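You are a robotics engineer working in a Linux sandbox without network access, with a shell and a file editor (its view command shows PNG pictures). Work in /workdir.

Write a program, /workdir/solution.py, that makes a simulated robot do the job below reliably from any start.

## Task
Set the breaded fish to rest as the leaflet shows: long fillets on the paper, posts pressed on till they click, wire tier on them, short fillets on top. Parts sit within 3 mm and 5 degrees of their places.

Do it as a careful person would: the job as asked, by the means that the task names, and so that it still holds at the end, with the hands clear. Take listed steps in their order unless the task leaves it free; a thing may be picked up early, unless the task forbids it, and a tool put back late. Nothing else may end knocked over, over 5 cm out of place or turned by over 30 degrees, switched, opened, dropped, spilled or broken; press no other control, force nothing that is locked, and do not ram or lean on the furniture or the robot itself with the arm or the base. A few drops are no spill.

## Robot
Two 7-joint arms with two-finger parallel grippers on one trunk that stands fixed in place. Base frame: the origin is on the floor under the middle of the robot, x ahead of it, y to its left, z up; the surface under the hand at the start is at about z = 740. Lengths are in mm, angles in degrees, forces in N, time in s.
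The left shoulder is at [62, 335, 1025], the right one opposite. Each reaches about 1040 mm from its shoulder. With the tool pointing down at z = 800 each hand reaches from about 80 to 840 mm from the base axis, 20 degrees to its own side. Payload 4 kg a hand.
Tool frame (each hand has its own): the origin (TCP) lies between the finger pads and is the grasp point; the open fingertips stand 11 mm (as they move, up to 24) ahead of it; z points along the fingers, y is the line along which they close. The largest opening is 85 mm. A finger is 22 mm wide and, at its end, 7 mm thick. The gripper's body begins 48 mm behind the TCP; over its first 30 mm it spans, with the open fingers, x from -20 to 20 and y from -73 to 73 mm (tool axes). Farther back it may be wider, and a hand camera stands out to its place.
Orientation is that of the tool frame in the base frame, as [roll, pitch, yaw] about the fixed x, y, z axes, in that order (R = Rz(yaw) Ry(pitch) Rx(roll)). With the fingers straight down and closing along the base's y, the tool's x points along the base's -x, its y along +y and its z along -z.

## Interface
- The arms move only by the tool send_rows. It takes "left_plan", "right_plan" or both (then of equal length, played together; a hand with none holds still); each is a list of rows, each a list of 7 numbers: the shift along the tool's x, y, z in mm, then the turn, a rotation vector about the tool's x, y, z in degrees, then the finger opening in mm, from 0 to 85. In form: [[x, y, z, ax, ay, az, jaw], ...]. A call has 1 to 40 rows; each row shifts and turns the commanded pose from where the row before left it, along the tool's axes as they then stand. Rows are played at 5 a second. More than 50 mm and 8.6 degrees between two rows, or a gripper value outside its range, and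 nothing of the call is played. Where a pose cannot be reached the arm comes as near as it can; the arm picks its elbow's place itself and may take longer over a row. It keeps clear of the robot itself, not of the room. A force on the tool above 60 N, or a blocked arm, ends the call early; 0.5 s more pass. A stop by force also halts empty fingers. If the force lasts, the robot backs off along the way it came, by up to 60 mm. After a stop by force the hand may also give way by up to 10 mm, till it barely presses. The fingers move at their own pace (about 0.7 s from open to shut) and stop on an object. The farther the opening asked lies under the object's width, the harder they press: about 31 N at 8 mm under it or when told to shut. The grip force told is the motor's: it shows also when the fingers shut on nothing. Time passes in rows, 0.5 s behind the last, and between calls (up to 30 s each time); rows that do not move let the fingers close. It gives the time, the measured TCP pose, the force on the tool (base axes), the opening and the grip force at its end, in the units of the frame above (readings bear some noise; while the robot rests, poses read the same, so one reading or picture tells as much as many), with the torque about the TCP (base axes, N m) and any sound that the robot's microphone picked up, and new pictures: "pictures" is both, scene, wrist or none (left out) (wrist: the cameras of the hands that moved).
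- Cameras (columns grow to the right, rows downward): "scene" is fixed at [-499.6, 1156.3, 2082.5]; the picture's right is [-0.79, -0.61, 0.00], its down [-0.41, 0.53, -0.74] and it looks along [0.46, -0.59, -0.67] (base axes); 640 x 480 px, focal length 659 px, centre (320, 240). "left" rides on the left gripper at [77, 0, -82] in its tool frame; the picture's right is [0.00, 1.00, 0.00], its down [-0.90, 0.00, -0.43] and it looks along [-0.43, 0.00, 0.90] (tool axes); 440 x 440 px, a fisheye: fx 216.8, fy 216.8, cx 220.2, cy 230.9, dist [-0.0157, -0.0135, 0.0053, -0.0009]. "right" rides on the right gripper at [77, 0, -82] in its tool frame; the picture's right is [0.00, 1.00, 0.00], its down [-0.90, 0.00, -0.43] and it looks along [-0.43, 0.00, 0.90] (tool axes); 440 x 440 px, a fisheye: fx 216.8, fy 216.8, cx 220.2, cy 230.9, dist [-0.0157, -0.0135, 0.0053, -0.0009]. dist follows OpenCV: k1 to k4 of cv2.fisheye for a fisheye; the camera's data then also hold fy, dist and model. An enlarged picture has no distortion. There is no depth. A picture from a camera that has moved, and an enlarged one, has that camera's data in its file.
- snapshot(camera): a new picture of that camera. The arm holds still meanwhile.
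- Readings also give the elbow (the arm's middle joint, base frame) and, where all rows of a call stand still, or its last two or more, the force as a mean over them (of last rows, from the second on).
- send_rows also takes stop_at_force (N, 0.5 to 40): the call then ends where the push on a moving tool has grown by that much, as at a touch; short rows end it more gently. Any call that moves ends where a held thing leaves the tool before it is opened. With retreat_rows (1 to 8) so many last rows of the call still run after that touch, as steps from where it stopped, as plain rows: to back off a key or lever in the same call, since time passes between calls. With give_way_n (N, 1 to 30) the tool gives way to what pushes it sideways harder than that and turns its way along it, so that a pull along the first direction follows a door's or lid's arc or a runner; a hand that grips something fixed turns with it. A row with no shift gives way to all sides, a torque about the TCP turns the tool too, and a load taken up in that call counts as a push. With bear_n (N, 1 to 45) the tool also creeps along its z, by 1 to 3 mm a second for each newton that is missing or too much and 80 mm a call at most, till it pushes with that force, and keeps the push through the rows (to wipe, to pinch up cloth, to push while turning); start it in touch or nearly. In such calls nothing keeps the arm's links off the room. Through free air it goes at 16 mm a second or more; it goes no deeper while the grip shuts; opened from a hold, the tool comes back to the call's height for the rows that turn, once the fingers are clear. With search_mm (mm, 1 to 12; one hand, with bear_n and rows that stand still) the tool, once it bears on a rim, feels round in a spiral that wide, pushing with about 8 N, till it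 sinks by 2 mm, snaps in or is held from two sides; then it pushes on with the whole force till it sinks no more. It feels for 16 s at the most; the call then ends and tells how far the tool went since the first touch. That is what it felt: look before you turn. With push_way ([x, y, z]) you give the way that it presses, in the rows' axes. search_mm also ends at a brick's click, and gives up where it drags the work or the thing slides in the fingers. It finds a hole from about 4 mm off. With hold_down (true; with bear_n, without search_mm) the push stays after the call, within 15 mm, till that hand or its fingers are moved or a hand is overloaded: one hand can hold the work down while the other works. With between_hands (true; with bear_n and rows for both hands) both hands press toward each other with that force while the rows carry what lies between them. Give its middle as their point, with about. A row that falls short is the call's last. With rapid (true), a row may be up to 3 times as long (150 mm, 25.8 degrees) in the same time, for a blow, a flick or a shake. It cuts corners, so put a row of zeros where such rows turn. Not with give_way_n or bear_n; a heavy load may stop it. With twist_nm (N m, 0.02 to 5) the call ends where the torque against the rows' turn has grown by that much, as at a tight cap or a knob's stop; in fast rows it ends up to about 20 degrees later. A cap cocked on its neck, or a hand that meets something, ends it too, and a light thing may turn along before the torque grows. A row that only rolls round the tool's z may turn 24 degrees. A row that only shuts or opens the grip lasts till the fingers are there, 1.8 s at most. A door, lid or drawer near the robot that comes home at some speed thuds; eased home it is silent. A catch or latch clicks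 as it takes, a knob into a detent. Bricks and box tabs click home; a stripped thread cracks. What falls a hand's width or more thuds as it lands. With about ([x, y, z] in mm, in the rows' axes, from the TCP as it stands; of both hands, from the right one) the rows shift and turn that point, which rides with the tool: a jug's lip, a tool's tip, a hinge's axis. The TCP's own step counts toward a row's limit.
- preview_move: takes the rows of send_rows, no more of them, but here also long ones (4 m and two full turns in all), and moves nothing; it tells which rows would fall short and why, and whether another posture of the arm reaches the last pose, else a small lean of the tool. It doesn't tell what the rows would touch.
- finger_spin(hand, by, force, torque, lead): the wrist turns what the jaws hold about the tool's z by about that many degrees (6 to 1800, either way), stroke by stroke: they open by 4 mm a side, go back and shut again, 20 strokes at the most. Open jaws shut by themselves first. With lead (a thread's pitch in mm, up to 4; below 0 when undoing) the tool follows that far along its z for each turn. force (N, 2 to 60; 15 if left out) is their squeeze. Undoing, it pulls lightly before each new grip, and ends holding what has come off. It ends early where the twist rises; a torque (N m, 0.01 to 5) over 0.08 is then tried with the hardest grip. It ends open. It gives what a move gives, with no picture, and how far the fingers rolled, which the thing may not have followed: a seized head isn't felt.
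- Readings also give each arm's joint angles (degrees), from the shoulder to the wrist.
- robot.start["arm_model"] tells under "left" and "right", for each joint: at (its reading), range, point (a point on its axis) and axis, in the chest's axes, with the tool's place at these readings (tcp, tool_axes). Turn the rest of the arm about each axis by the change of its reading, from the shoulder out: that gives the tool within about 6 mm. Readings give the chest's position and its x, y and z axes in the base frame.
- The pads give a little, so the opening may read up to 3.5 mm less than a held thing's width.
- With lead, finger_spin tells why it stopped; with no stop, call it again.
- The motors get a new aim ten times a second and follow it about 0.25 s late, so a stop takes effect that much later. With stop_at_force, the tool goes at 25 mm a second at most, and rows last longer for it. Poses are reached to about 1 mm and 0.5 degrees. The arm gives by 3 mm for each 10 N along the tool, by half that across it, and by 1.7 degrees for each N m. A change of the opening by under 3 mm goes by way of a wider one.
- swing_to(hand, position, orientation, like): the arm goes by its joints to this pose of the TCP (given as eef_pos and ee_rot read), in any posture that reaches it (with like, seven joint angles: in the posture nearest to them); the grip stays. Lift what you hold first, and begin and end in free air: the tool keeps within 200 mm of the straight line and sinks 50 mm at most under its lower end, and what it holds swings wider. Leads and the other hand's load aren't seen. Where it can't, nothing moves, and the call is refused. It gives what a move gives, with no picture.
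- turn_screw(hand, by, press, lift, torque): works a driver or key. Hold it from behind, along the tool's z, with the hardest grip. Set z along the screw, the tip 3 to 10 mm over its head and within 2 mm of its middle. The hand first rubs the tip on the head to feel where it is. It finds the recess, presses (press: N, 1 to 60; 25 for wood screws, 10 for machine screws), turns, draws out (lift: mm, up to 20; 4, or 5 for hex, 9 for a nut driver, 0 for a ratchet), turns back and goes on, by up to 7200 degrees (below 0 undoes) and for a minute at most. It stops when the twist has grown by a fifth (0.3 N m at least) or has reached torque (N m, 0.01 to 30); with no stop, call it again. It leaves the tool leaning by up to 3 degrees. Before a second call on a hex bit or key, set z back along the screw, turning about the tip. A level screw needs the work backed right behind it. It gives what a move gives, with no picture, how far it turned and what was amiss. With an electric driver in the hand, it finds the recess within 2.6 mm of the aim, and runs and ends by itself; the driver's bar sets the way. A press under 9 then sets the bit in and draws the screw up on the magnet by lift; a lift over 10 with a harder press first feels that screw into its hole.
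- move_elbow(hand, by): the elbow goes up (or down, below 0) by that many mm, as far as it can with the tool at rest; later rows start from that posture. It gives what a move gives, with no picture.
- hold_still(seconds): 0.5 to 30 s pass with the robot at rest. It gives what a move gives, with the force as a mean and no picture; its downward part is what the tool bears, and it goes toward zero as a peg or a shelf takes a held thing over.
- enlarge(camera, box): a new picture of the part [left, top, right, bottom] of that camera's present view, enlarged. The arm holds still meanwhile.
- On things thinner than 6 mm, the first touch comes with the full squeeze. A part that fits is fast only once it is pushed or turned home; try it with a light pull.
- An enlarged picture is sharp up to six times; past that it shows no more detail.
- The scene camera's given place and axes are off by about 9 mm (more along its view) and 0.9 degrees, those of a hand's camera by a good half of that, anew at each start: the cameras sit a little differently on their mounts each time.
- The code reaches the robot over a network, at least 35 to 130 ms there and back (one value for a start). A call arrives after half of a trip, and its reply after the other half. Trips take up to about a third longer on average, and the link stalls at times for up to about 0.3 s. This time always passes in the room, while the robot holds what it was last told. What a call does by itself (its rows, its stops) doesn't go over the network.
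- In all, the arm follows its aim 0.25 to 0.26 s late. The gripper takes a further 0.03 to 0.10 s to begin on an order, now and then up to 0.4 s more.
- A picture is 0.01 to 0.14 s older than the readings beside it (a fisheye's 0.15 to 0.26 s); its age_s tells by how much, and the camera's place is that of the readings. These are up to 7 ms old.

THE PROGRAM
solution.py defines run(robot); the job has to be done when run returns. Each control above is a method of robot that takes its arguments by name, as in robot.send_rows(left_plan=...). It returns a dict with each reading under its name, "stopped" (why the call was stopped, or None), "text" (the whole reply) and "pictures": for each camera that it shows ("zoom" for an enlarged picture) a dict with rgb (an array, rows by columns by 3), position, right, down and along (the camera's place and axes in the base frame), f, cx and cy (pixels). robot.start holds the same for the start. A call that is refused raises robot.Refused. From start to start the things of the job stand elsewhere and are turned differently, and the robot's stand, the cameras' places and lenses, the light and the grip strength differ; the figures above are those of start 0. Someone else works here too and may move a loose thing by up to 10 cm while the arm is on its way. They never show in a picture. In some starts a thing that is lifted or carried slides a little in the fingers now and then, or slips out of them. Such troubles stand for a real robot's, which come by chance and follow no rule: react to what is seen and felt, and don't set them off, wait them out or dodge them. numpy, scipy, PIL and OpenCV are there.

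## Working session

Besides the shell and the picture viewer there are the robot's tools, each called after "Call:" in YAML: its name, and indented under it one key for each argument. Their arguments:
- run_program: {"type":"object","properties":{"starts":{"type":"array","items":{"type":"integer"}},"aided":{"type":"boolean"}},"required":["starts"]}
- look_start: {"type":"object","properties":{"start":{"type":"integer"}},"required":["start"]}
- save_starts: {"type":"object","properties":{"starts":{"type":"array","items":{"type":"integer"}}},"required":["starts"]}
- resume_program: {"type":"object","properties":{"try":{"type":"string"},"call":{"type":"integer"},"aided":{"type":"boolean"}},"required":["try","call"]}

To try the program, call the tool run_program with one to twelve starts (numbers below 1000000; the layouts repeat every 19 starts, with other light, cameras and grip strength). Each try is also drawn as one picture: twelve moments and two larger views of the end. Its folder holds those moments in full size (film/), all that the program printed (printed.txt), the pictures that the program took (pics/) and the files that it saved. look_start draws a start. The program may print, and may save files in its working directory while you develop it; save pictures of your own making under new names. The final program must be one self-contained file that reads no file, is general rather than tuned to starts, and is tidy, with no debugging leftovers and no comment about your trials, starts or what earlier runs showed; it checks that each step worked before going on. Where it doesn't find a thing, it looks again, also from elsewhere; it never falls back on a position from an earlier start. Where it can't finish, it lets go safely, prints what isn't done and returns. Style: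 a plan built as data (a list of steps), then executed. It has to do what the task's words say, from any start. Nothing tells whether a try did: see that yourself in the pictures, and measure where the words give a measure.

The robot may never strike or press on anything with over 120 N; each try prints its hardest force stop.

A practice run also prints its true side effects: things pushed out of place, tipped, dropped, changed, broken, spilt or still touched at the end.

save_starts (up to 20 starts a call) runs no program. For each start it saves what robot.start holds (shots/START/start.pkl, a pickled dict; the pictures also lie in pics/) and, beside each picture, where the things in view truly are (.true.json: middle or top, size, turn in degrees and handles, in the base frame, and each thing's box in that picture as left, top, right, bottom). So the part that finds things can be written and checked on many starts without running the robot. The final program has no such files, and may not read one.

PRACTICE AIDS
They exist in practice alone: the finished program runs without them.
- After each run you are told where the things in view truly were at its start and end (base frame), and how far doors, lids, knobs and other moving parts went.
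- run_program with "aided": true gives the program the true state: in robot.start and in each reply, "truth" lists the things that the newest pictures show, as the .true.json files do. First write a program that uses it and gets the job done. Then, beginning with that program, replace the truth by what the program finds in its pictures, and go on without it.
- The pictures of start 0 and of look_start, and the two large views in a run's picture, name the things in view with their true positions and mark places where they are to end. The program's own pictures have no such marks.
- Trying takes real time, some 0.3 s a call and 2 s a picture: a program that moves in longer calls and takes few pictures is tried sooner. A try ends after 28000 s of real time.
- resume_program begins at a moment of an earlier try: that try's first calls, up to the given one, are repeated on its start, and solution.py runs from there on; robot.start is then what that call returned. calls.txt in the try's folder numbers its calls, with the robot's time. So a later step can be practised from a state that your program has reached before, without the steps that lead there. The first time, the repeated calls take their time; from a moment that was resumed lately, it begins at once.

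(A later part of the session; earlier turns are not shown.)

Call:
run_program:
  starts: [316,317,318,319,320,321,322,323,324,325,326,327]

```text
start 316: the program ran to its end; ended at 879 s after 503 calls; force stops 0; side effects: none; picture: runs/035_start316/film.png
truly, at the start (base frame, mm): lined resting pan middle [468.0, 71.0, 750.0], turned -163.0 degrees; upper wire tier middle [463.0, 557.0, 769.0], turned 79.0 degrees; long breaded fillet middle [526.0, -148.0, 762.0], turned -87.0 degrees; long breaded fillet middle [518.0, -216.0, 762.0], turned 88.0 degrees; long breaded fillet middle [525.0, -361.0, 762.0], turned -93.0 degrees; long breaded fillet middle [501.0, -431.0, 750.0], turned -93.0 degrees; short breaded fillet middle [391.0, -122.0, 762.0], turned 96.0 degrees; short breaded fillet middle [371.0, -216.0, 762.0], turned 88.0 degrees; short breaded fillet middle [379.0, -284.0, 762.0], turned -92.0 degrees; short breaded fillet middle [349.0, -374.0, 762.0], turned -113.0 degrees; rack post middle [473.0, 319.0, 784.0], turned -144.0 degrees; rack post middle [376.0, 360.0, 784.0], turned 102.0 degrees; rack post middle [296.0, 252.0, 776.0], turned 74.0 degrees; rack post middle [652.0, 371.0, 776.0], turned -33.0 degrees; black dredging tray middle [460.0, -250.0, 756.0], turned -90.0 degrees; resting stand leaflet middle [787.0, 218.0, 873.0], turned -93.0 degrees
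truly, at the end (base frame, mm): lined resting pan middle [468.0, 71.0, 750.0], turned -163.0 degrees; upper wire tier middle [469.0, 70.0, 824.0], turned 17.0 degrees; long breaded fillet middle [555.0, 97.0, 757.0], turned -163.0 degrees; long breaded fillet middle [496.0, 80.0, 757.0], turned -163.0 degrees; long breaded fillet middle [439.0, 64.0, 757.0], turned -163.0 degrees; long breaded fillet middle [383.0, 45.0, 757.0], turned -163.0 degrees; short breaded fillet middle [382.0, 45.0, 819.0], turned -163.0 degrees; short breaded fillet middle [555.0, 98.0, 819.0], turned -163.0 degrees; short breaded fillet middle [498.0, 81.0, 819.0], turned -163.0 degrees; short breaded fillet middle [440.0, 62.0, 819.0], turned -163.0 degrees; rack post middle [626.0, 33.0, 783.0], turned -171.0 degrees; rack post middle [310.0, 109.0, 783.0], turned 60.0 degrees; rack post middle [359.0, -49.0, 783.0], turned 45.0 degrees; rack post middle [577.0, 192.0, 783.0], turned -46.0 degrees; white drying board middle [448.0, 452.0, 750.0], turned -88.0 degrees; black dredging tray middle [460.0, -250.0, 756.0], turned -90.0 degrees
The fish is set to rest.

start 317: the program ran to its end; ended at 797 s after 444 calls; force stops 0; side effects: none; picture: runs/035_start317/film.png
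truly, at the start (base frame, mm): lined resting pan middle [459.0, 139.0, 750.0], turned -180.0 degrees; upper wire tier middle [577.0, 554.0, 769.0], turned 146.0 degrees; long breaded fillet middle [576.0, -148.0, 762.0], turned -87.0 degrees; long breaded fillet middle [615.0, -36.0, 750.0], turned -100.0 degrees; long breaded fillet middle [576.0, -284.0, 762.0], turned -92.0 degrees; long breaded fillet middle [568.0, -352.0, 762.0], turned 93.0 degrees; short breaded fillet middle [429.0, -148.0, 762.0], turned -87.0 degrees; short breaded fillet middle [421.0, -216.0, 762.0], turned 88.0 degrees; short breaded fillet middle [429.0, -284.0, 762.0], turned -92.0 degrees; short breaded fillet middle [410.0, -359.0, 762.0], turned -125.0 degrees; rack post middle [535.0, 287.0, 776.0], turned -126.0 degrees; rack post middle [663.0, 225.0, 776.0], turned -175.0 degrees; rack post middle [377.0, 358.0, 784.0], turned 1.0 degrees; rack post middle [655.0, 286.0, 776.0], turned -53.0 degrees; white drying board middle [526.0, 459.0, 750.0], turned -89.0 degrees; black dredging tray middle [510.0, -250.0, 756.0], turned -90.0 degrees
truly, at the end (base frame, mm): lined resting pan middle [459.0, 140.0, 750.0], turned -180.0 degrees; upper wire tier middle [459.0, 139.0, 824.0], turned -180.0 degrees; long breaded fillet middle [430.0, 141.0, 757.0], turned -180.0 degrees; long breaded fillet middle [548.0, 139.0, 757.0], turned -180.0 degrees; long breaded fillet middle [488.0, 141.0, 757.0], turned -179.0 degrees; long breaded fillet middle [370.0, 139.0, 757.0], turned -180.0 degrees; short breaded fillet middle [549.0, 140.0, 819.0], turned 180.0 degrees; short breaded fillet middle [429.0, 139.0, 819.0], turned -180.0 degrees; short breaded fillet middle [488.0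, 140.0, 819.0], turned -180.0 degrees; short breaded fillet middle [369.0, 139.0, 819.0], turned -180.0 degrees; rack post middle [318.0, 222.0, 783.0], turned -141.0 degrees; rack post middle [599.0, 57.0, 783.0], turned 170.0 degrees; rack post middle [319.0, 56.0, 783.0], turned -44.0 degrees; rack post middle [598.0, 223.0, 783.0], turned -52.0 degrees; white drying board middle [526.0, 459.0, 750.0], turned -89.0 degrees; black dredging tray middle [510.0, -250.0, 756.0], turned -90.0 degrees
The fish is set to rest.

start 318: the program ran to its end; ended at 856 s after 485 calls; force stops 0; side effects: none; picture: runs/035_start318/film.png
truly, at the start (base frame, mm): lined resting pan middle [563.0, 126.0, 750.0], turned -180.0 degrees; upper wire tier middle [660.0, 478.0, 769.0], turned 174.0 degrees; long breaded fillet middle [661.0, -176.0, 762.0], turned 83.0 degrees; long breaded fillet middle [668.0, -266.0, 762.0], turned 88.0 degrees; long breaded fillet middle [667.0, -83.0, 750.0], turned -68.0 degrees; long breaded fillet middle [668.0, -402.0, 762.0], turned 93.0 degrees; short breaded fillet middle [529.0, -198.0, 762.0], turned -87.0 degrees; short breaded fillet middle [418.0, -387.0, 750.0], turned 4.0 degrees; short breaded fillet middle [526.0, -300.0, 762.0], turned 130.0 degrees; short breaded fillet middle [587.0, -489.0, 750.0], turned -123.0 degrees; rack post middle [651.0, 284.0, 784.0], turned -19.0 degrees; rack post middle [432.0, 268.0, 776.0], turned -143.0 degrees; rack post middle [760.0, -4.0, 776.0], turned 125.0 degrees; rack post middle [426.0, 348.0, 776.0], turned 23.0 degrees; black dredging tray middle [610.0, -300.0, 756.0], turned -90.0 degrees
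truly, at the end (base frame, mm): lined resting pan middle [563.0, 126.0, 750.0], turned -180.0 degrees; upper wire tier middle [562.0, 127.0, 824.0], turned -180.0 degrees; long breaded fillet middle [473.0, 126.0, 757.0], turned 180.0 degrees; long breaded fillet middle [533.0, 126.0, 757.0], turned -180.0 degrees; long breaded fillet middle [653.0, 126.0, 757.0], turned -180.0 degrees; long breaded fillet middle [593.0, 126.0, 757.0], turned -180.0 degrees; short breaded fillet middle [652.0, 126.0, 819.0], turned -179.0 degrees; short breaded fillet middle [471.0, 126.0, 819.0], turned -180.0 degrees; short breaded fillet middle [592.0, 127.0, 819.0], turned -180.0 degrees; short breaded fillet middle [531.0, 127.0, 819.0], turned -180.0 degrees; rack post middle [702.0, 210.0, 783.0], turned -19.0 degrees; rack post middle [423.0, 42.0, 783.0], turned -172.0 degrees; rack post middle [703.0, 44.0, 783.0], turned 125.0 degrees; rack post middle [422.0, 208.0, 783.0], turned 8.0 degrees; black dredging tray middle [610.0, -300.0, 756.0], turned -90.0 degrees; white drying board middle [627.0, 399.0, 750.0], turned -89.0 degrees
The fish is set to rest.

start 319: the program ran to its end; ended at 1085 s after 573 calls; force stops 0; side effects: none; picture: runs/035_start319/film.png
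truly, at the start (base frame, mm): lined resting pan middle [594.0, 155.0, 750.0], turned -88.0 degrees; upper wire tier middle [621.0, 577.0, 769.0], turned 153.0 degrees; long breaded fillet middle [626.0, -98.0, 762.0], turned -87.0 degrees; long breaded fillet middle [641.0, -166.0, 762.0], turned -83.0 degrees; long breaded fillet middle [592.0, -399.0, 750.0], turned 91.0 degrees; long breaded fillet middle [638.0, -299.0, 762.0], turned -94.0 degrees; short breaded fillet middle [422.0, -104.0, 762.0], turned 5.0 degrees; short breaded fillet middle [392.0, 44.0, 750.0], turned 62.0 degrees; short breaded fillet middle [473.0, -216.0, 762.0], turned -61.0 degrees; short breaded fillet middle [449.0, -392.0, 750.0], turned 127.0 degrees; rack post middle [368.0, 417.0, 776.0], turned 121.0 degrees; rack post middle [739.0, 319.0, 776.0], turned 171.0 degrees; rack post middle [407.0, 273.0, 776.0], turned 94.0 degrees; rack post middle [380.0, 346.0, 776.0], turned -42.0 degrees; black dredging tray middle [560.0, -200.0, 756.0], turned -90.0 degrees
truly, at the end (base frame, mm): lined resting pan middle [594.0, 155.0, 750.0], turned -88.0 degrees; upper wire tier middle [593.0, 156.0, 824.0], turned 93.0 degrees; long breaded fillet middle [591.0, 244.0, 757.0], turned -87.0 degrees; long breaded fillet middle [596.0, 124.0, 757.0], turned -87.0 degrees; long breaded fillet middle [598.0, 65.0, 757.0], turned -87.0 degrees; long breaded fillet middle [593.0, 185.0, 757.0], turned -88.0 degrees; short breaded fillet middle [597.0, 65.0, 819.0], turned -88.0 degrees; short breaded fillet middle [591.0, 245.0, 819.0], turned -88.0 degrees; short breaded fillet middle [596.0, 125.0, 819.0], turned -87.0 degrees; short breaded fillet middle [593.0, 186.0, 819.0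], turned -87.0 degrees; rack post middle [517.0, 11.0, 783.0], turned 63.0 degrees; rack post middle [671.0, 298.0, 783.0], turned 171.0 degrees; rack post middle [505.0, 291.0, 783.0], turned 96.0 degrees; rack post middle [683.0, 18.0, 783.0], turned -69.0 degrees; white drying board middle [567.0, 504.0, 750.0], turned -93.0 degrees; black dredging tray middle [560.0, -200.0, 756.0], turned -90.0 degrees
lay long fillet 2 on the paper: the right arm was stopped: stopped in row 9 (right hand): the held thing left the tool; the commanded pose is now the measured one
lay long fillet 4 on the paper: the right arm was stopped: stopped in row 7 (right hand): the held thing left the tool; the commanded pose is now the measured one
The fish is set to rest.

start 320: the program ran to its end; ended at 970 s after 541 calls; force stops 0; side effects: none; picture: runs/035_start320/film.png
truly, at the start (base frame, mm): lined resting pan middle [457.0, 100.0, 750.0], turned -179.0 degrees; upper wire tier middle [543.0, 565.0, 769.0], turned -12.0 degrees; long breaded fillet middle [534.0, -98.0, 762.0], turned -88.0 degrees; long breaded fillet middle [526.0, -166.0, 762.0], turned 87.0 degrees; long breaded fillet middle [533.0, -234.0, 762.0], turned -93.0 degrees; long breaded fillet middle [524.0, -302.0, 762.0], turned 92.0 degrees; short breaded fillet middle [399.0, -72.0, 762.0], turned -94.0 degrees; short breaded fillet middle [372.0, -141.0, 762.0], turned -87.0 degrees; short breaded fillet middle [386.0, -233.0, 762.0], turned -93.0 degrees; short breaded fillet middle [377.0, -301.0, 762.0], turned 92.0 degrees; rack post middle [520.0, 253.0, 776.0], turned -76.0 degrees; rack post middle [551.0, 298.0, 776.0], turned -104.0 degrees; rack post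 middle [469.0, 252.0, 776.0], turned -157.0 degrees; rack post middle [646.0, 244.0, 776.0], turned -5.0 degrees; black dredging tray middle [467.0, -200.0, 756.0], turned -91.0 degrees; resting stand leaflet middle [794.0, 114.0, 873.0], turned -86.0 degrees
truly, at the end (base frame, mm): lined resting pan middle [457.0, 100.0, 750.0], turned -179.0 degrees; upper wire tier middle [458.0, 99.0, 824.0], turned 1.0 degrees; long breaded fillet middle [488.0, 101.0, 757.0], turned -178.0 degrees; long breaded fillet middle [427.0, 99.0, 757.0], turned -179.0 degrees; long breaded fillet middle [368.0, 99.0, 757.0], turned -178.0 degrees; long breaded fillet middle [548.0, 102.0, 757.0], turned -178.0 degrees; short breaded fillet middle [368.0, 97.0, 819.0], turned -179.0 degrees; short breaded fillet middle [488.0, 100.0, 819.0], turned -179.0 degrees; short breaded fillet middle [547.0, 102.0, 819.0], turned -179.0 degrees; short breaded fillet middle [428.0, 99.0, 819.0], turned -179.0 degrees; rack post middle [596.0, 186.0, 783.0], turned -75.0 degrees; rack post middle [316.0, 180.0, 783.0], turned -133.0 degrees; rack post middle [319.0, 14.0, 783.0], turned 151.0 degrees; rack post middle [599.0, 20.0, 783.0], turned -4.0 degrees; white drying board middle [454.0, 507.0, 750.0], turned -84.0 degrees; black dredging tray middle [467.0, -200.0, 756.0], turned -91.0 degrees
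set the wire tier on the posts: the tier swung down in the fingers
lay short fillet 3 on the tier: a short fillet slipped out of the fingers
The fish is set to rest.

start 321: the program ran to its end; ended at 957 s after 509 calls; force stops 0; side effects: none; picture: runs/035_start321/film.png
truly, at the start (base frame, mm): lined resting pan middle [566.0, 53.0, 750.0], turned -92.0 degrees; upper wire tier middle [613.0, 484.0, 769.0], turned -30.0 degrees; long breaded fillet middle [645.0, -203.0, 762.0], turned -88.0 degrees; long breaded fillet middle [618.0, -266.0, 762.0], turned 88.0 degrees; long breaded fillet middle [626.0, -334.0, 762.0], turned -92.0 degrees; long breaded fillet middle [679.0, -480.0, 750.0], turned -93.0 degrees; short breaded fillet middle [479.0, -198.0, 762.0], turned -87.0 degrees; short breaded fillet middle [471.0, -266.0, 762.0], turned 88.0 degrees; short breaded fillet middle [369.0, -259.0, 750.0], turned -170.0 degrees; short breaded fillet middle [489.0, -419.0, 762.0], turned 109.0 degrees; rack post middle [383.0, 60.0, 776.0], turned -120.0 degrees; rack post middle [735.0, 223.0, 776.0], turned 13.0 degrees; rack post middle [722.0, -13.0, 776.0], turned -47.0 degrees; rack post middle [529.0, 227.0, 762.0], turned -20.0 degrees; black dredging tray middle [560.0, -300.0, 756.0], turned -90.0 degrees; white drying board middle [564.0, 405.0, 750.0], turned -85.0 degrees
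truly, at the end (base frame, mm): lined resting pan middle [566.0, 53.0, 750.0], turned -92.0 degrees; upper wire tier middle [566.0, 54.0, 824.0], turned -92.0 degrees; long breaded fillet middle [566.0, 84.0, 757.0], turned -91.0 degrees; long breaded fillet middle [565.0, 23.0, 757.0], turned -92.0 degrees; long breaded fillet middle [567.0, 144.0, 757.0], turned -92.0 degrees; long breaded fillet middle [563.0, -37.0, 757.0], turned -91.0 degrees; short breaded fillet middle [567.0, 83.0, 819.0], turned -91.0 degrees; short breaded fillet middle [569.0, 143.0, 819.0], turned -91.0 degrees; short breaded fillet middle [565.0, -37.0, 819.0], turned -92.0 degrees; short breaded fillet middle [565.0, 23.0, 819.0], turned -91.0 degrees; rack post middle [487.0, 195.0, 783.0], turned -122.0 degrees; rack post middle [479.0, -85.0, 783.0], turned -18.0 degrees; rack post middle [645.0, -89.0, 783.0], turned -48.0 degrees; rack post middle [653.0, 191.0, 783.0], turned 37.0 degrees; black dredging tray middle [560.0, -300.0, 756.0], turned -90.0 degrees; white drying board middle [564.0, 405.0, 750.0], turned -85.0 degrees
The fish is set to rest.

start 322: the program ran to its end; ended at 897 s after 490 calls; force stops 0; side effects: none; picture: runs/035_start322/film.png
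truly, at the start (base frame, mm): lined resting pan middle [560.0, 101.0, 750.0], turned -93.0 degrees; upper wire tier middle [543.0, 519.0, 769.0], turned 39.0 degrees; long breaded fillet middle [576.0, -148.0, 762.0], turned -87.0 degrees; long breaded fillet middle [568.0, -216.0, 762.0], turned 88.0 degrees; long breaded fillet middle [576.0, -284.0, 762.0], turned -92.0 degrees; long breaded fillet middle [568.0, -352.0, 762.0], turned 93.0 degrees; short breaded fillet middle [399.0, -166.0, 762.0], turned -37.0 degrees; short breaded fillet middle [417.0, -267.0, 762.0], turned 112.0 degrees; short breaded fillet middle [484.0, -453.0, 750.0], turned 173.0 degrees; short breaded fillet middle [421.0, -352.0, 762.0], turned 93.0 degrees; rack post middle [633.0, 314.0, 784.0], turned 108.0 degrees; rack post middle [342.0, 257.0, 776.0], turned -30.0 degrees; rack post middle [465.0, 321.0, 784.0], turned -43.0 degrees; rack post middle [363.0, 197.0, 776.0], turned -46.0 degrees; black dredging tray middle [510.0, -250.0, 756.0], turned -90.0 degrees; white drying board middle [519.0, 440.0, 750.0], turned -92.0 degrees
truly, at the end (base frame, mm): lined resting pan middle [560.0, 101.0, 750.0], turned -93.0 degrees; upper wire tier middle [560.0, 102.0, 824.0], turned 87.0 degrees; long breaded fillet middle [564.0, 191.0, 757.0], turned -93.0 degrees; long breaded fillet middle [555.0, 11.0, 757.0], turned -93.0 degrees; long breaded fillet middle [558.0, 72.0, 757.0], turned -92.0 degrees; long breaded fillet middle [562.0, 131.0, 757.0], turned -93.0 degrees; short breaded fillet middle [564.0, 191.0, 819.0], turned -93.0 degrees; short breaded fillet middle [555.0, 10.0, 819.0], turned -93.0 degrees; short breaded fillet middle [562.0, 131.0, 819.0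], turned -93.0 degrees; short breaded fillet middle [558.0, 71.0, 819.0], turned -93.0 degrees; rack post middle [650.0, 237.0, 783.0], turned 105.0 degrees; rack post middle [470.0, -34.0, 783.0], turned -63.0 degrees; rack post middle [485.0, 245.0, 783.0], turned -46.0 degrees; rack post middle [636.0, -43.0, 783.0], turned -79.0 degrees; white drying board middle [519.0, 440.0, 750.0], turned -92.0 degrees; black dredging tray middle [510.0, -250.0, 756.0], turned -90.0 degrees
The fish is set to rest.

start 323: the program ran to its end; ended at 1108 s after 612 calls; force stops 0; side effects: none; picture: runs/035_start323/film.png
truly, at the start (base frame, mm): lined resting pan middle [465.0, 55.0, 750.0], turned -90.0 degrees; upper wire tier middle [440.0, 467.0, 769.0], turned 79.0 degrees; long breaded fillet middle [526.0, -198.0, 762.0], turned -87.0 degrees; long breaded fillet middle [518.0, -266.0, 762.0], turned 88.0 degrees; long breaded fillet middle [549.0, -483.0, 750.0], turned 77.0 degrees; long breaded fillet middle [506.0, -366.0, 762.0], turned 91.0 degrees; short breaded fillet middle [298.0, -116.0, 750.0], turned -64.0 degrees; short breaded fillet middle [371.0, -266.0, 762.0], turned 88.0 degrees; short breaded fillet middle [379.0, -334.0, 762.0], turned -92.0 degrees; short breaded fillet middle [355.0, -422.0, 762.0], turned 103.0 degrees; rack post middle [264.0, 334.0, 776.0], turned -131.0 degrees; rack post middle [282.0, -51.0, 776.0], turned 117.0 degrees; rack post middle [333.0, 161.0, 776.0], turned -170.0 degrees; rack post middle [611.0, 199.0, 776.0], turned -102.0 degrees; black dredging tray middle [460.0, -300.0, 756.0], turned -90.0 degrees; white drying board middle [466.0, 384.0, 750.0], turned -87.0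 degrees
truly, at the end (base frame, mm): lined resting pan middle [465.0, 55.0, 750.0], turned -90.0 degrees; upper wire tier middle [467.0, 55.0, 824.0], turned 90.0 degrees; long breaded fillet middle [465.0, 146.0, 757.0], turned -90.0 degrees; long breaded fillet middle [467.0, 85.0, 757.0], turned -90.0 degrees; long breaded fillet middle [466.0, -35.0, 757.0], turned -90.0 degrees; long breaded fillet middle [466.0, 26.0, 757.0], turned -90.0 degrees; short breaded fillet middle [466.0, -34.0, 819.0], turned -90.0 degrees; short breaded fillet middle [466.0, 85.0, 819.0], turned -90.0 degrees; short breaded fillet middle [465.0, 146.0, 819.0], turned -90.0 degrees; short breaded fillet middle [466.0, 25.0, 819.0], turned -90.0 degrees; rack post middle [382.0, -85.0, 783.0], turned 169.0 degrees; rack post middle [548.0, -85.0, 783.0], turned 87.0 degrees; rack post middle [382.0, 195.0, 783.0], turned -170.0 degrees; rack post middle [548.0, 195.0, 783.0], turned -102.0 degrees; black dredging tray middle [460.0, -300.0, 756.0], turned -90.0 degrees; white drying board middle [466.0, 384.0, 750.0], turned -87.0 degrees
lay short fillet 3 on the tier: the fingers did not find the fillet
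The fish is set to rest.

start 324: the program ran to its end; ended at 1055 s after 538 calls; force stops 0; side effects: none; picture: runs/035_start324/film.png
truly, at the start (base frame, mm): lined resting pan middle [615.0, 155.0, 750.0], turned -90.0 degrees; upper wire tier middle [646.0, 574.0, 769.0], turned 16.0 degrees; long breaded fillet middle [690.0, -84.0, 762.0], turned 76.0 degrees; long breaded fillet middle [668.0, -166.0, 762.0], turned 88.0 degrees; long breaded fillet middle [676.0, -234.0, 762.0], turned -92.0 degrees; long breaded fillet middle [668.0, -302.0, 762.0], turned 93.0 degrees; short breaded fillet middle [451.0, 3.0, 750.0], turned 135.0 degrees; short breaded fillet middle [521.0, -166.0, 762.0], turned 88.0 degrees; short breaded fillet middle [529.0, -234.0, 762.0], turned -92.0 degrees; short breaded fillet middle [521.0, -302.0, 762.0], turned 93.0 degrees; rack post middle [440.0, 153.0, 776.0], turned 116.0 degrees; rack post middle [531.0, 391.0, 784.0], turned -17.0 degrees; rack post middle [454.0, 379.0, 784.0], turned -51.0 degrees; rack post middle [780.0, 216.0, 776.0], turned 157.0 degrees; black dredging tray middle [610.0, -200.0, 756.0], turned -90.0 degrees; white drying board middle [607.0, 483.0, 750.0], turned -89.0 degrees
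truly, at the end (base frame, mm): lined resting pan middle [615.0, 155.0, 750.0], turned -90.0 degrees; upper wire tier middle [615.0, 155.0, 824.0], turned -90.0 degrees; long breaded fillet middle [616.0, 65.0, 757.0], turned -90.0 degrees; long breaded fillet middle [615.0, 246.0, 757.0], turned -90.0 degrees; long breaded fillet middle [614.0, 186.0, 757.0], turned -89.0 degrees; long breaded fillet middle [615.0, 125.0, 757.0], turned -90.0 degrees; short breaded fillet middle [615.0, 246.0, 819.0], turned -90.0 degrees; short breaded fillet middle [615.0, 185.0, 819.0], turned -90.0 degrees; short breaded fillet middle [616.0, 65.0, 819.0], turned -89.0 degrees; short breaded fillet middle [615.0, 125.0, 819.0], turned -90.0 degrees; rack post middle [532.0, 15.0, 783.0], turned 101.0 degrees; rack post middle [698.0, 295.0, 783.0], turned -32.0 degrees; rack post middle [532.0, 295.0, 783.0], turned -66.0 degrees; rack post middle [698.0, 15.0, 783.0], turned 143.0 degrees; white drying board middle [607.0, 483.0, 750.0], turned -89.0 degrees; black dredging tray middle [610.0, -200.0, 756.0], turned -90.0 degrees
lay long fillet 1 on the paper: the left arm was stopped: stopped in row 8 (left hand): the held thing left the tool; the commanded pose is now the measured one
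lay long fillet 4 on the paper: the fingers came down on something
The fish is set to rest.

start 325: the program ran to its end; ended at 1038 s after 554 calls; force stops 0; side effects: none; picture: runs/035_start325/film.png
truly, at the start (base frame, mm): lined resting pan middle [515.0, 55.0, 750.0], turned -90.0 degrees; upper wire tier middle [486.0, 516.0, 769.0], turned 49.0 degrees; long breaded fillet middle [576.0, -198.0, 762.0], turned -87.0 degrees; long breaded fillet middle [568.0, -266.0, 762.0], turned 88.0 degrees; long breaded fillet middle [455.0, -487.0, 750.0], turned 75.0 degrees; long breaded fillet middle [642.0, -376.0, 762.0], turned 16.0 degrees; short breaded fillet middle [429.0, -198.0, 762.0], turned -87.0 degrees; short breaded fillet middle [656.0, -82.0, 750.0], turned -177.0 degrees; short breaded fillet middle [429.0, -334.0, 762.0], turned -92.0 degrees; short breaded fillet middle [421.0, -402.0, 762.0], turned 93.0 degrees; rack post middle [695.0, 238.0, 776.0], turned -159.0 degrees; rack post middle [684.0, 121.0, 776.0], turned 80.0 degrees; rack post middle [384.0, 84.0, 776.0], turned -14.0 degrees; rack post middle [327.0, 214.0, 776.0], turned -168.0 degrees; black dredging tray middle [510.0, -300.0, 756.0], turned -90.0 degrees
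truly, at the end (base frame, mm): lined resting pan middle [515.0, 55.0, 750.0], turned -90.0 degrees; upper wire tier middle [516.0, 54.0, 824.0], turned 90.0 degrees; long breaded fillet middle [514.0, 87.0, 757.0], turned -89.0 degrees; long breaded fillet middle [515.0, 144.0, 757.0], turned -90.0 degrees; long breaded fillet middle [515.0, -35.0, 757.0], turned -90.0 degrees; long breaded fillet middle [515.0, 24.0, 757.0], turned -90.0 degrees; short breaded fillet middle [515.0, 85.0, 819.0], turned -89.0 degrees; short breaded fillet middle [517.0, -35.0, 819.0], turned -89.0 degrees; short breaded fillet middle [515.0, 25.0, 819.0], turned -89.0 degrees; short breaded fillet middle [516.0, 144.0, 819.0], turned -90.0 degrees; rack post middle [598.0, 195.0, 783.0], turned -159.0 degrees; rack post middle [598.0, -85.0, 783.0], turned 65.0 degrees; rack post middle [432.0, -85.0, 783.0], turned -29.0 degrees; rack post middle [432.0, 195.0, 783.0], turned 177.0 degrees; black dredging tray middle [510.0, -300.0, 756.0], turned -90.0 degrees; white drying board middle [505.0, 390.0, 750.0], turned -90.0 degrees
The fish is set to rest.

start 326: the program ran to its end; ended at 1130 s after 612 calls; force stops 0; side effects: none; picture: runs/035_start326/film.png
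truly, at the start (base frame, mm): lined resting pan middle [563.0, 61.0, 750.0], turned -92.0 degrees; upper wire tier middle [496.0, 446.0, 769.0], turned -10.0 degrees; long breaded fillet middle [576.0, -198.0, 762.0], turned -87.0 degrees; long breaded fillet middle [568.0, -266.0, 762.0], turned 88.0 degrees; long breaded fillet middle [576.0, -334.0, 762.0], turned -92.0 degrees; long breaded fillet middle [568.0, -402.0, 762.0], turned 93.0 degrees; short breaded fillet middle [334.0, -113.0, 750.0], turned -27.0 degrees; short breaded fillet middle [433.0, -176.0, 762.0], turned -63.0 degrees; short breaded fillet middle [397.0, -373.0, 762.0], turned 26.0 degrees; short breaded fillet middle [421.0, -498.0, 750.0], turned -60.0 degrees; rack post middle [388.0, 60.0, 776.0], turned -80.0 degrees; rack post middle [348.0, 286.0, 784.0], turned -142.0 degrees; rack post middle [451.0, 298.0, 784.0], turned 24.0 degrees; rack post middle [682.0, 301.0, 776.0], turned 155.0 degrees; black dredging tray middle [510.0, -300.0, 756.0], turned -90.0 degrees; white drying board middle [505.0, 390.0, 750.0], turned -90.0 degrees
truly, at the end (base frame, mm): lined resting pan middle [563.0, 61.0, 750.0], turned -92.0 degrees; upper wire tier middle [564.0, 62.0, 824.0], turned -92.0 degrees; long breaded fillet middle [565.0, 153.0, 757.0], turned -92.0 degrees; long breaded fillet middle [560.0, -28.0, 757.0], turned -92.0 degrees; long breaded fillet middle [561.0, 32.0, 757.0], turned -92.0 degrees; long breaded fillet middle [565.0, 91.0, 757.0], turned -92.0 degrees; short breaded fillet middle [567.0, 152.0, 819.0], turned -92.0 degrees; short breaded fillet middle [560.0, -28.0, 819.0], turned -92.0 degrees; short breaded fillet middle [566.0, 92.0, 819.0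], turned -92.0 degrees; short breaded fillet middle [563.0, 32.0, 819.0], turned -93.0 degrees; rack post middle [640.0, -82.0, 783.0], turned -113.0 degrees; rack post middle [475.0, -75.0, 783.0], turned -174.0 degrees; rack post middle [485.0, 205.0, 783.0], turned 7.0 degrees; rack post middle [651.0, 198.0, 783.0], turned 138.0 degrees; black dredging tray middle [510.0, -300.0, 756.0], turned -90.0 degrees; white drying board middle [505.0, 390.0, 750.0], turned -90.0 degrees
lay short fillet 2 on the tier: the right arm was stopped: stopped in row 8 (right hand): the held thing left the tool; the commanded pose is now the measured one
lay short fillet 4 on the tier: the right arm was stopped: stopped in row 6 (right hand): the held thing left the tool; the commanded pose is now the measured one
lay short fillet 4 on the tier: the left arm was stopped: stopped in row 7 (left hand): the held thing left the tool; the commanded pose is now the measured one
The fish is set to rest.

start 327: the program ran to its end; ended at 947 s after 499 calls; force stops 0; side effects: none; picture: runs/035_start327/film.png
truly, at the start (base frame, mm): lined resting pan middle [610.0, 115.0, 750.0], turned -89.0 degrees; upper wire tier middle [571.0, 537.0, 769.0], turned -81.0 degrees; long breaded fillet middle [635.0, -138.0, 762.0], turned -87.0 degrees; long breaded fillet middle [668.0, -216.0, 762.0], turned 88.0 degrees; long breaded fillet middle [676.0, -284.0, 762.0], turned -92.0 degrees; long breaded fillet middle [668.0, -352.0, 762.0], turned 93.0 degrees; short breaded fillet middle [422.0, 56.0, 750.0], turned -12.0 degrees; short breaded fillet middle [521.0, -216.0, 762.0], turned 88.0 degrees; short breaded fillet middle [529.0, -284.0, 762.0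], turned -92.0 degrees; short breaded fillet middle [421.0, -70.0, 750.0], turned 5.0 degrees; rack post middle [735.0, 331.0, 784.0], turned -63.0 degrees; rack post middle [693.0, 318.0, 784.0], turned 169.0 degrees; rack post middle [748.0, 277.0, 776.0], turned 42.0 degrees; rack post middle [798.0, 330.0, 776.0], turned -68.0 degrees; black dredging tray middle [610.0, -250.0, 756.0], turned -90.0 degrees; white drying board middle [601.0, 457.0, 750.0], turned -91.0 degrees
truly, at the end (base frame, mm): lined resting pan middle [611.0, 115.0, 750.0], turned -89.0 degrees; upper wire tier middle [612.0, 117.0, 824.0], turned -89.0 degrees; long breaded fillet middle [612.0, 25.0, 757.0], turned -88.0 degrees; long breaded fillet middle [611.0, 85.0, 757.0], turned -88.0 degrees; long breaded fillet middle [609.0, 206.0, 757.0], turned -88.0 degrees; long breaded fillet middle [609.0, 144.0, 757.0], turned -89.0 degrees; short breaded fillet middle [611.0, 146.0, 819.0], turned -89.0 degrees; short breaded fillet middle [612.0, 27.0, 819.0], turned -89.0 degrees; short breaded fillet middle [612.0, 87.0, 819.0], turned -88.0 degrees; short breaded fillet middle [609.0, 206.0, 819.0], turned -88.0 degrees; rack post middle [696.0, -23.0, 783.0], turned -47.0 degrees; rack post middle [525.0, 254.0, 783.0], turned 155.0 degrees; rack post middle [691.0, 257.0, 783.0], turned 43.0 degrees; rack post middle [531.0, -26.0, 783.0], turned -97.0 degrees; white drying board middle [601.0, 457.0, 750.0], turned -91.0 degrees; black dredging tray middle [612.0, -250.0, 756.0], turned -90.0 degrees
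The fish is set to rest.
```

```bash
cd /workdir/dev; cat > truth035.txt <<'E'
316:468 71 -163;469 70 17;555 97 -163;496 80 -163;439 64 -163;383 45 -163;382 45 -163;555 98 -163;498 81 -163;440 62 -163;626 33;310 109;359 -49;577 192
317:459 140 -180;459 139 -180;430 141 -180;548 139 -180;488 141 -179;370 139 -180;549 140 180;429 139 -180;488 140 -180;369 139 -180;318 222;599 57;319 56;598 223
318:563 126 -180;562 127 -180;473 126 180;533 126 -180;653 126 -180;593 126 -180;652 126 -179;471 126 -180;592 127 -180;531 127 -180;702 210;423 42;703 44;422 208
319:594 155 -88;593 156 93;591 244 -87;596 124 -87;598 65 -87;593 185 -88;597 65 -88;591 245 -88;596 125 -87;593 186 -87;517 11;671 298;505 291;683 18
320:457 100 -179;458 99 1;488 101 -178;427 99 -179;368 99 -178;548 102 -178;368 97 -179;488 100 -179;547 102 -179;428 99 -179;596 186;316 180;319 14;599 20
321:566 53 -92;566 54 -92;566 84 -91;565 23 -92;567 144 -92;563 -37 -91;567 83 -91;569 143 -91;565 -37 -92;565 23 -91;487 195;479 -85;645 -89;653 191
322:560 101 -93;560 102 87;564 191 -93;555 11 -93;558 72 -92;562 131 -93;564 191 -93;555 10 -93;562 131 -93;558 71 -93;650 237;470 -34;485 245;636 -43
323:465 55 -90;467 55 90;465 146 -90;467 85 -90;466 -35 -90;466 26 -90;466 -34 -90;466 85 -90;465 146 -90;466 25 -90;382 -85;548 -85;382 195;548 195
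324:615 155 -90;615 155 -90;616 65 -90;615 246 -90;614 186 -89;615 125 -90;615 246 -90;615 185 -90;616 65 -89;615 125 -90;532 15;698 295;532 295;698 15
325:515 55 -90;516 54 90;514 87 -89;515 144 -90;515 -35 -90;515 24 -90;515 85 -89;517 -35 -89;515 25 -89;516 144 -90;598 195;598 -85;432 -85;432 195
326:563 61 -92;564 62 -92;565 153 -92;560 -28 -92;561 32 -92;565 91 -92;567 152 -92;560 -28 -92;566 92 -92;563 32 -93;640 -82;475 -75;485 205;651 198
327:611 115 -89;612 117 -89;612 25 -88;611 85 -88;609 206 -88;609 144 -89;611 146 -89;612 27 -89;612 87 -88;609 206 -88;696 -23;525 254;691 257;531 -26
E
python3 t_truth.py truth035.txt
```

```text
316 long 1.9 mm 0.2 deg | short 1.8 mm 0.2 deg | tier 1.4 mm 0.2 deg | posts 0.7 mm
317 long 1.7 mm 0.8 deg | short 1.0 mm 0.2 deg | tier 1.0 mm 0.2 deg | posts 0.9 mm
318 long 0.6 mm 0.4 deg | short 2.3 mm 0.6 deg | tier 1.4 mm 0.4 deg | posts 0.6 mm
319 long 1.3 mm 0.6 deg | short 1.1 mm 0.6 deg | tier 1.4 mm 0.6 deg | posts 0.7 mm
320 long 1.3 mm 0.8 deg | short 1.5 mm 0.2 deg | tier 1.4 mm 0.2 deg | posts 0.8 mm
321 long 1.8 mm 0.6 deg | short 1.5 mm 0.6 deg | tier 1.0 mm 0.4 deg | posts 0.4 mm
322 long 1.1 mm 1.0 deg | short 1.2 mm 0.0 deg | tier 1.0 mm 0.0 deg | posts 0.6 mm
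323 long 2.0 mm 0.0 deg | short 1.4 mm 0.0 deg | tier 2.0 mm 0.0 deg | posts 0.0 mm
324 long 1.4 mm 1.0 deg | short 1.0 mm 1.0 deg | tier 0.0 mm 0.0 deg | posts 0.0 mm
325 long 2.2 mm 1.0 deg | short 2.0 mm 1.0 deg | tier 1.4 mm 0.0 deg | posts 0.0 mm
326 long 2.5 mm 0.2 deg | short 2.1 mm 0.8 deg | tier 1.4 mm 0.2 deg | posts 1.0 mm
327 long 1.7 mm 0.9 deg | short 2.1 mm 0.9 deg | tier 2.2 mm 0.1 deg | posts 0.8 mm
```

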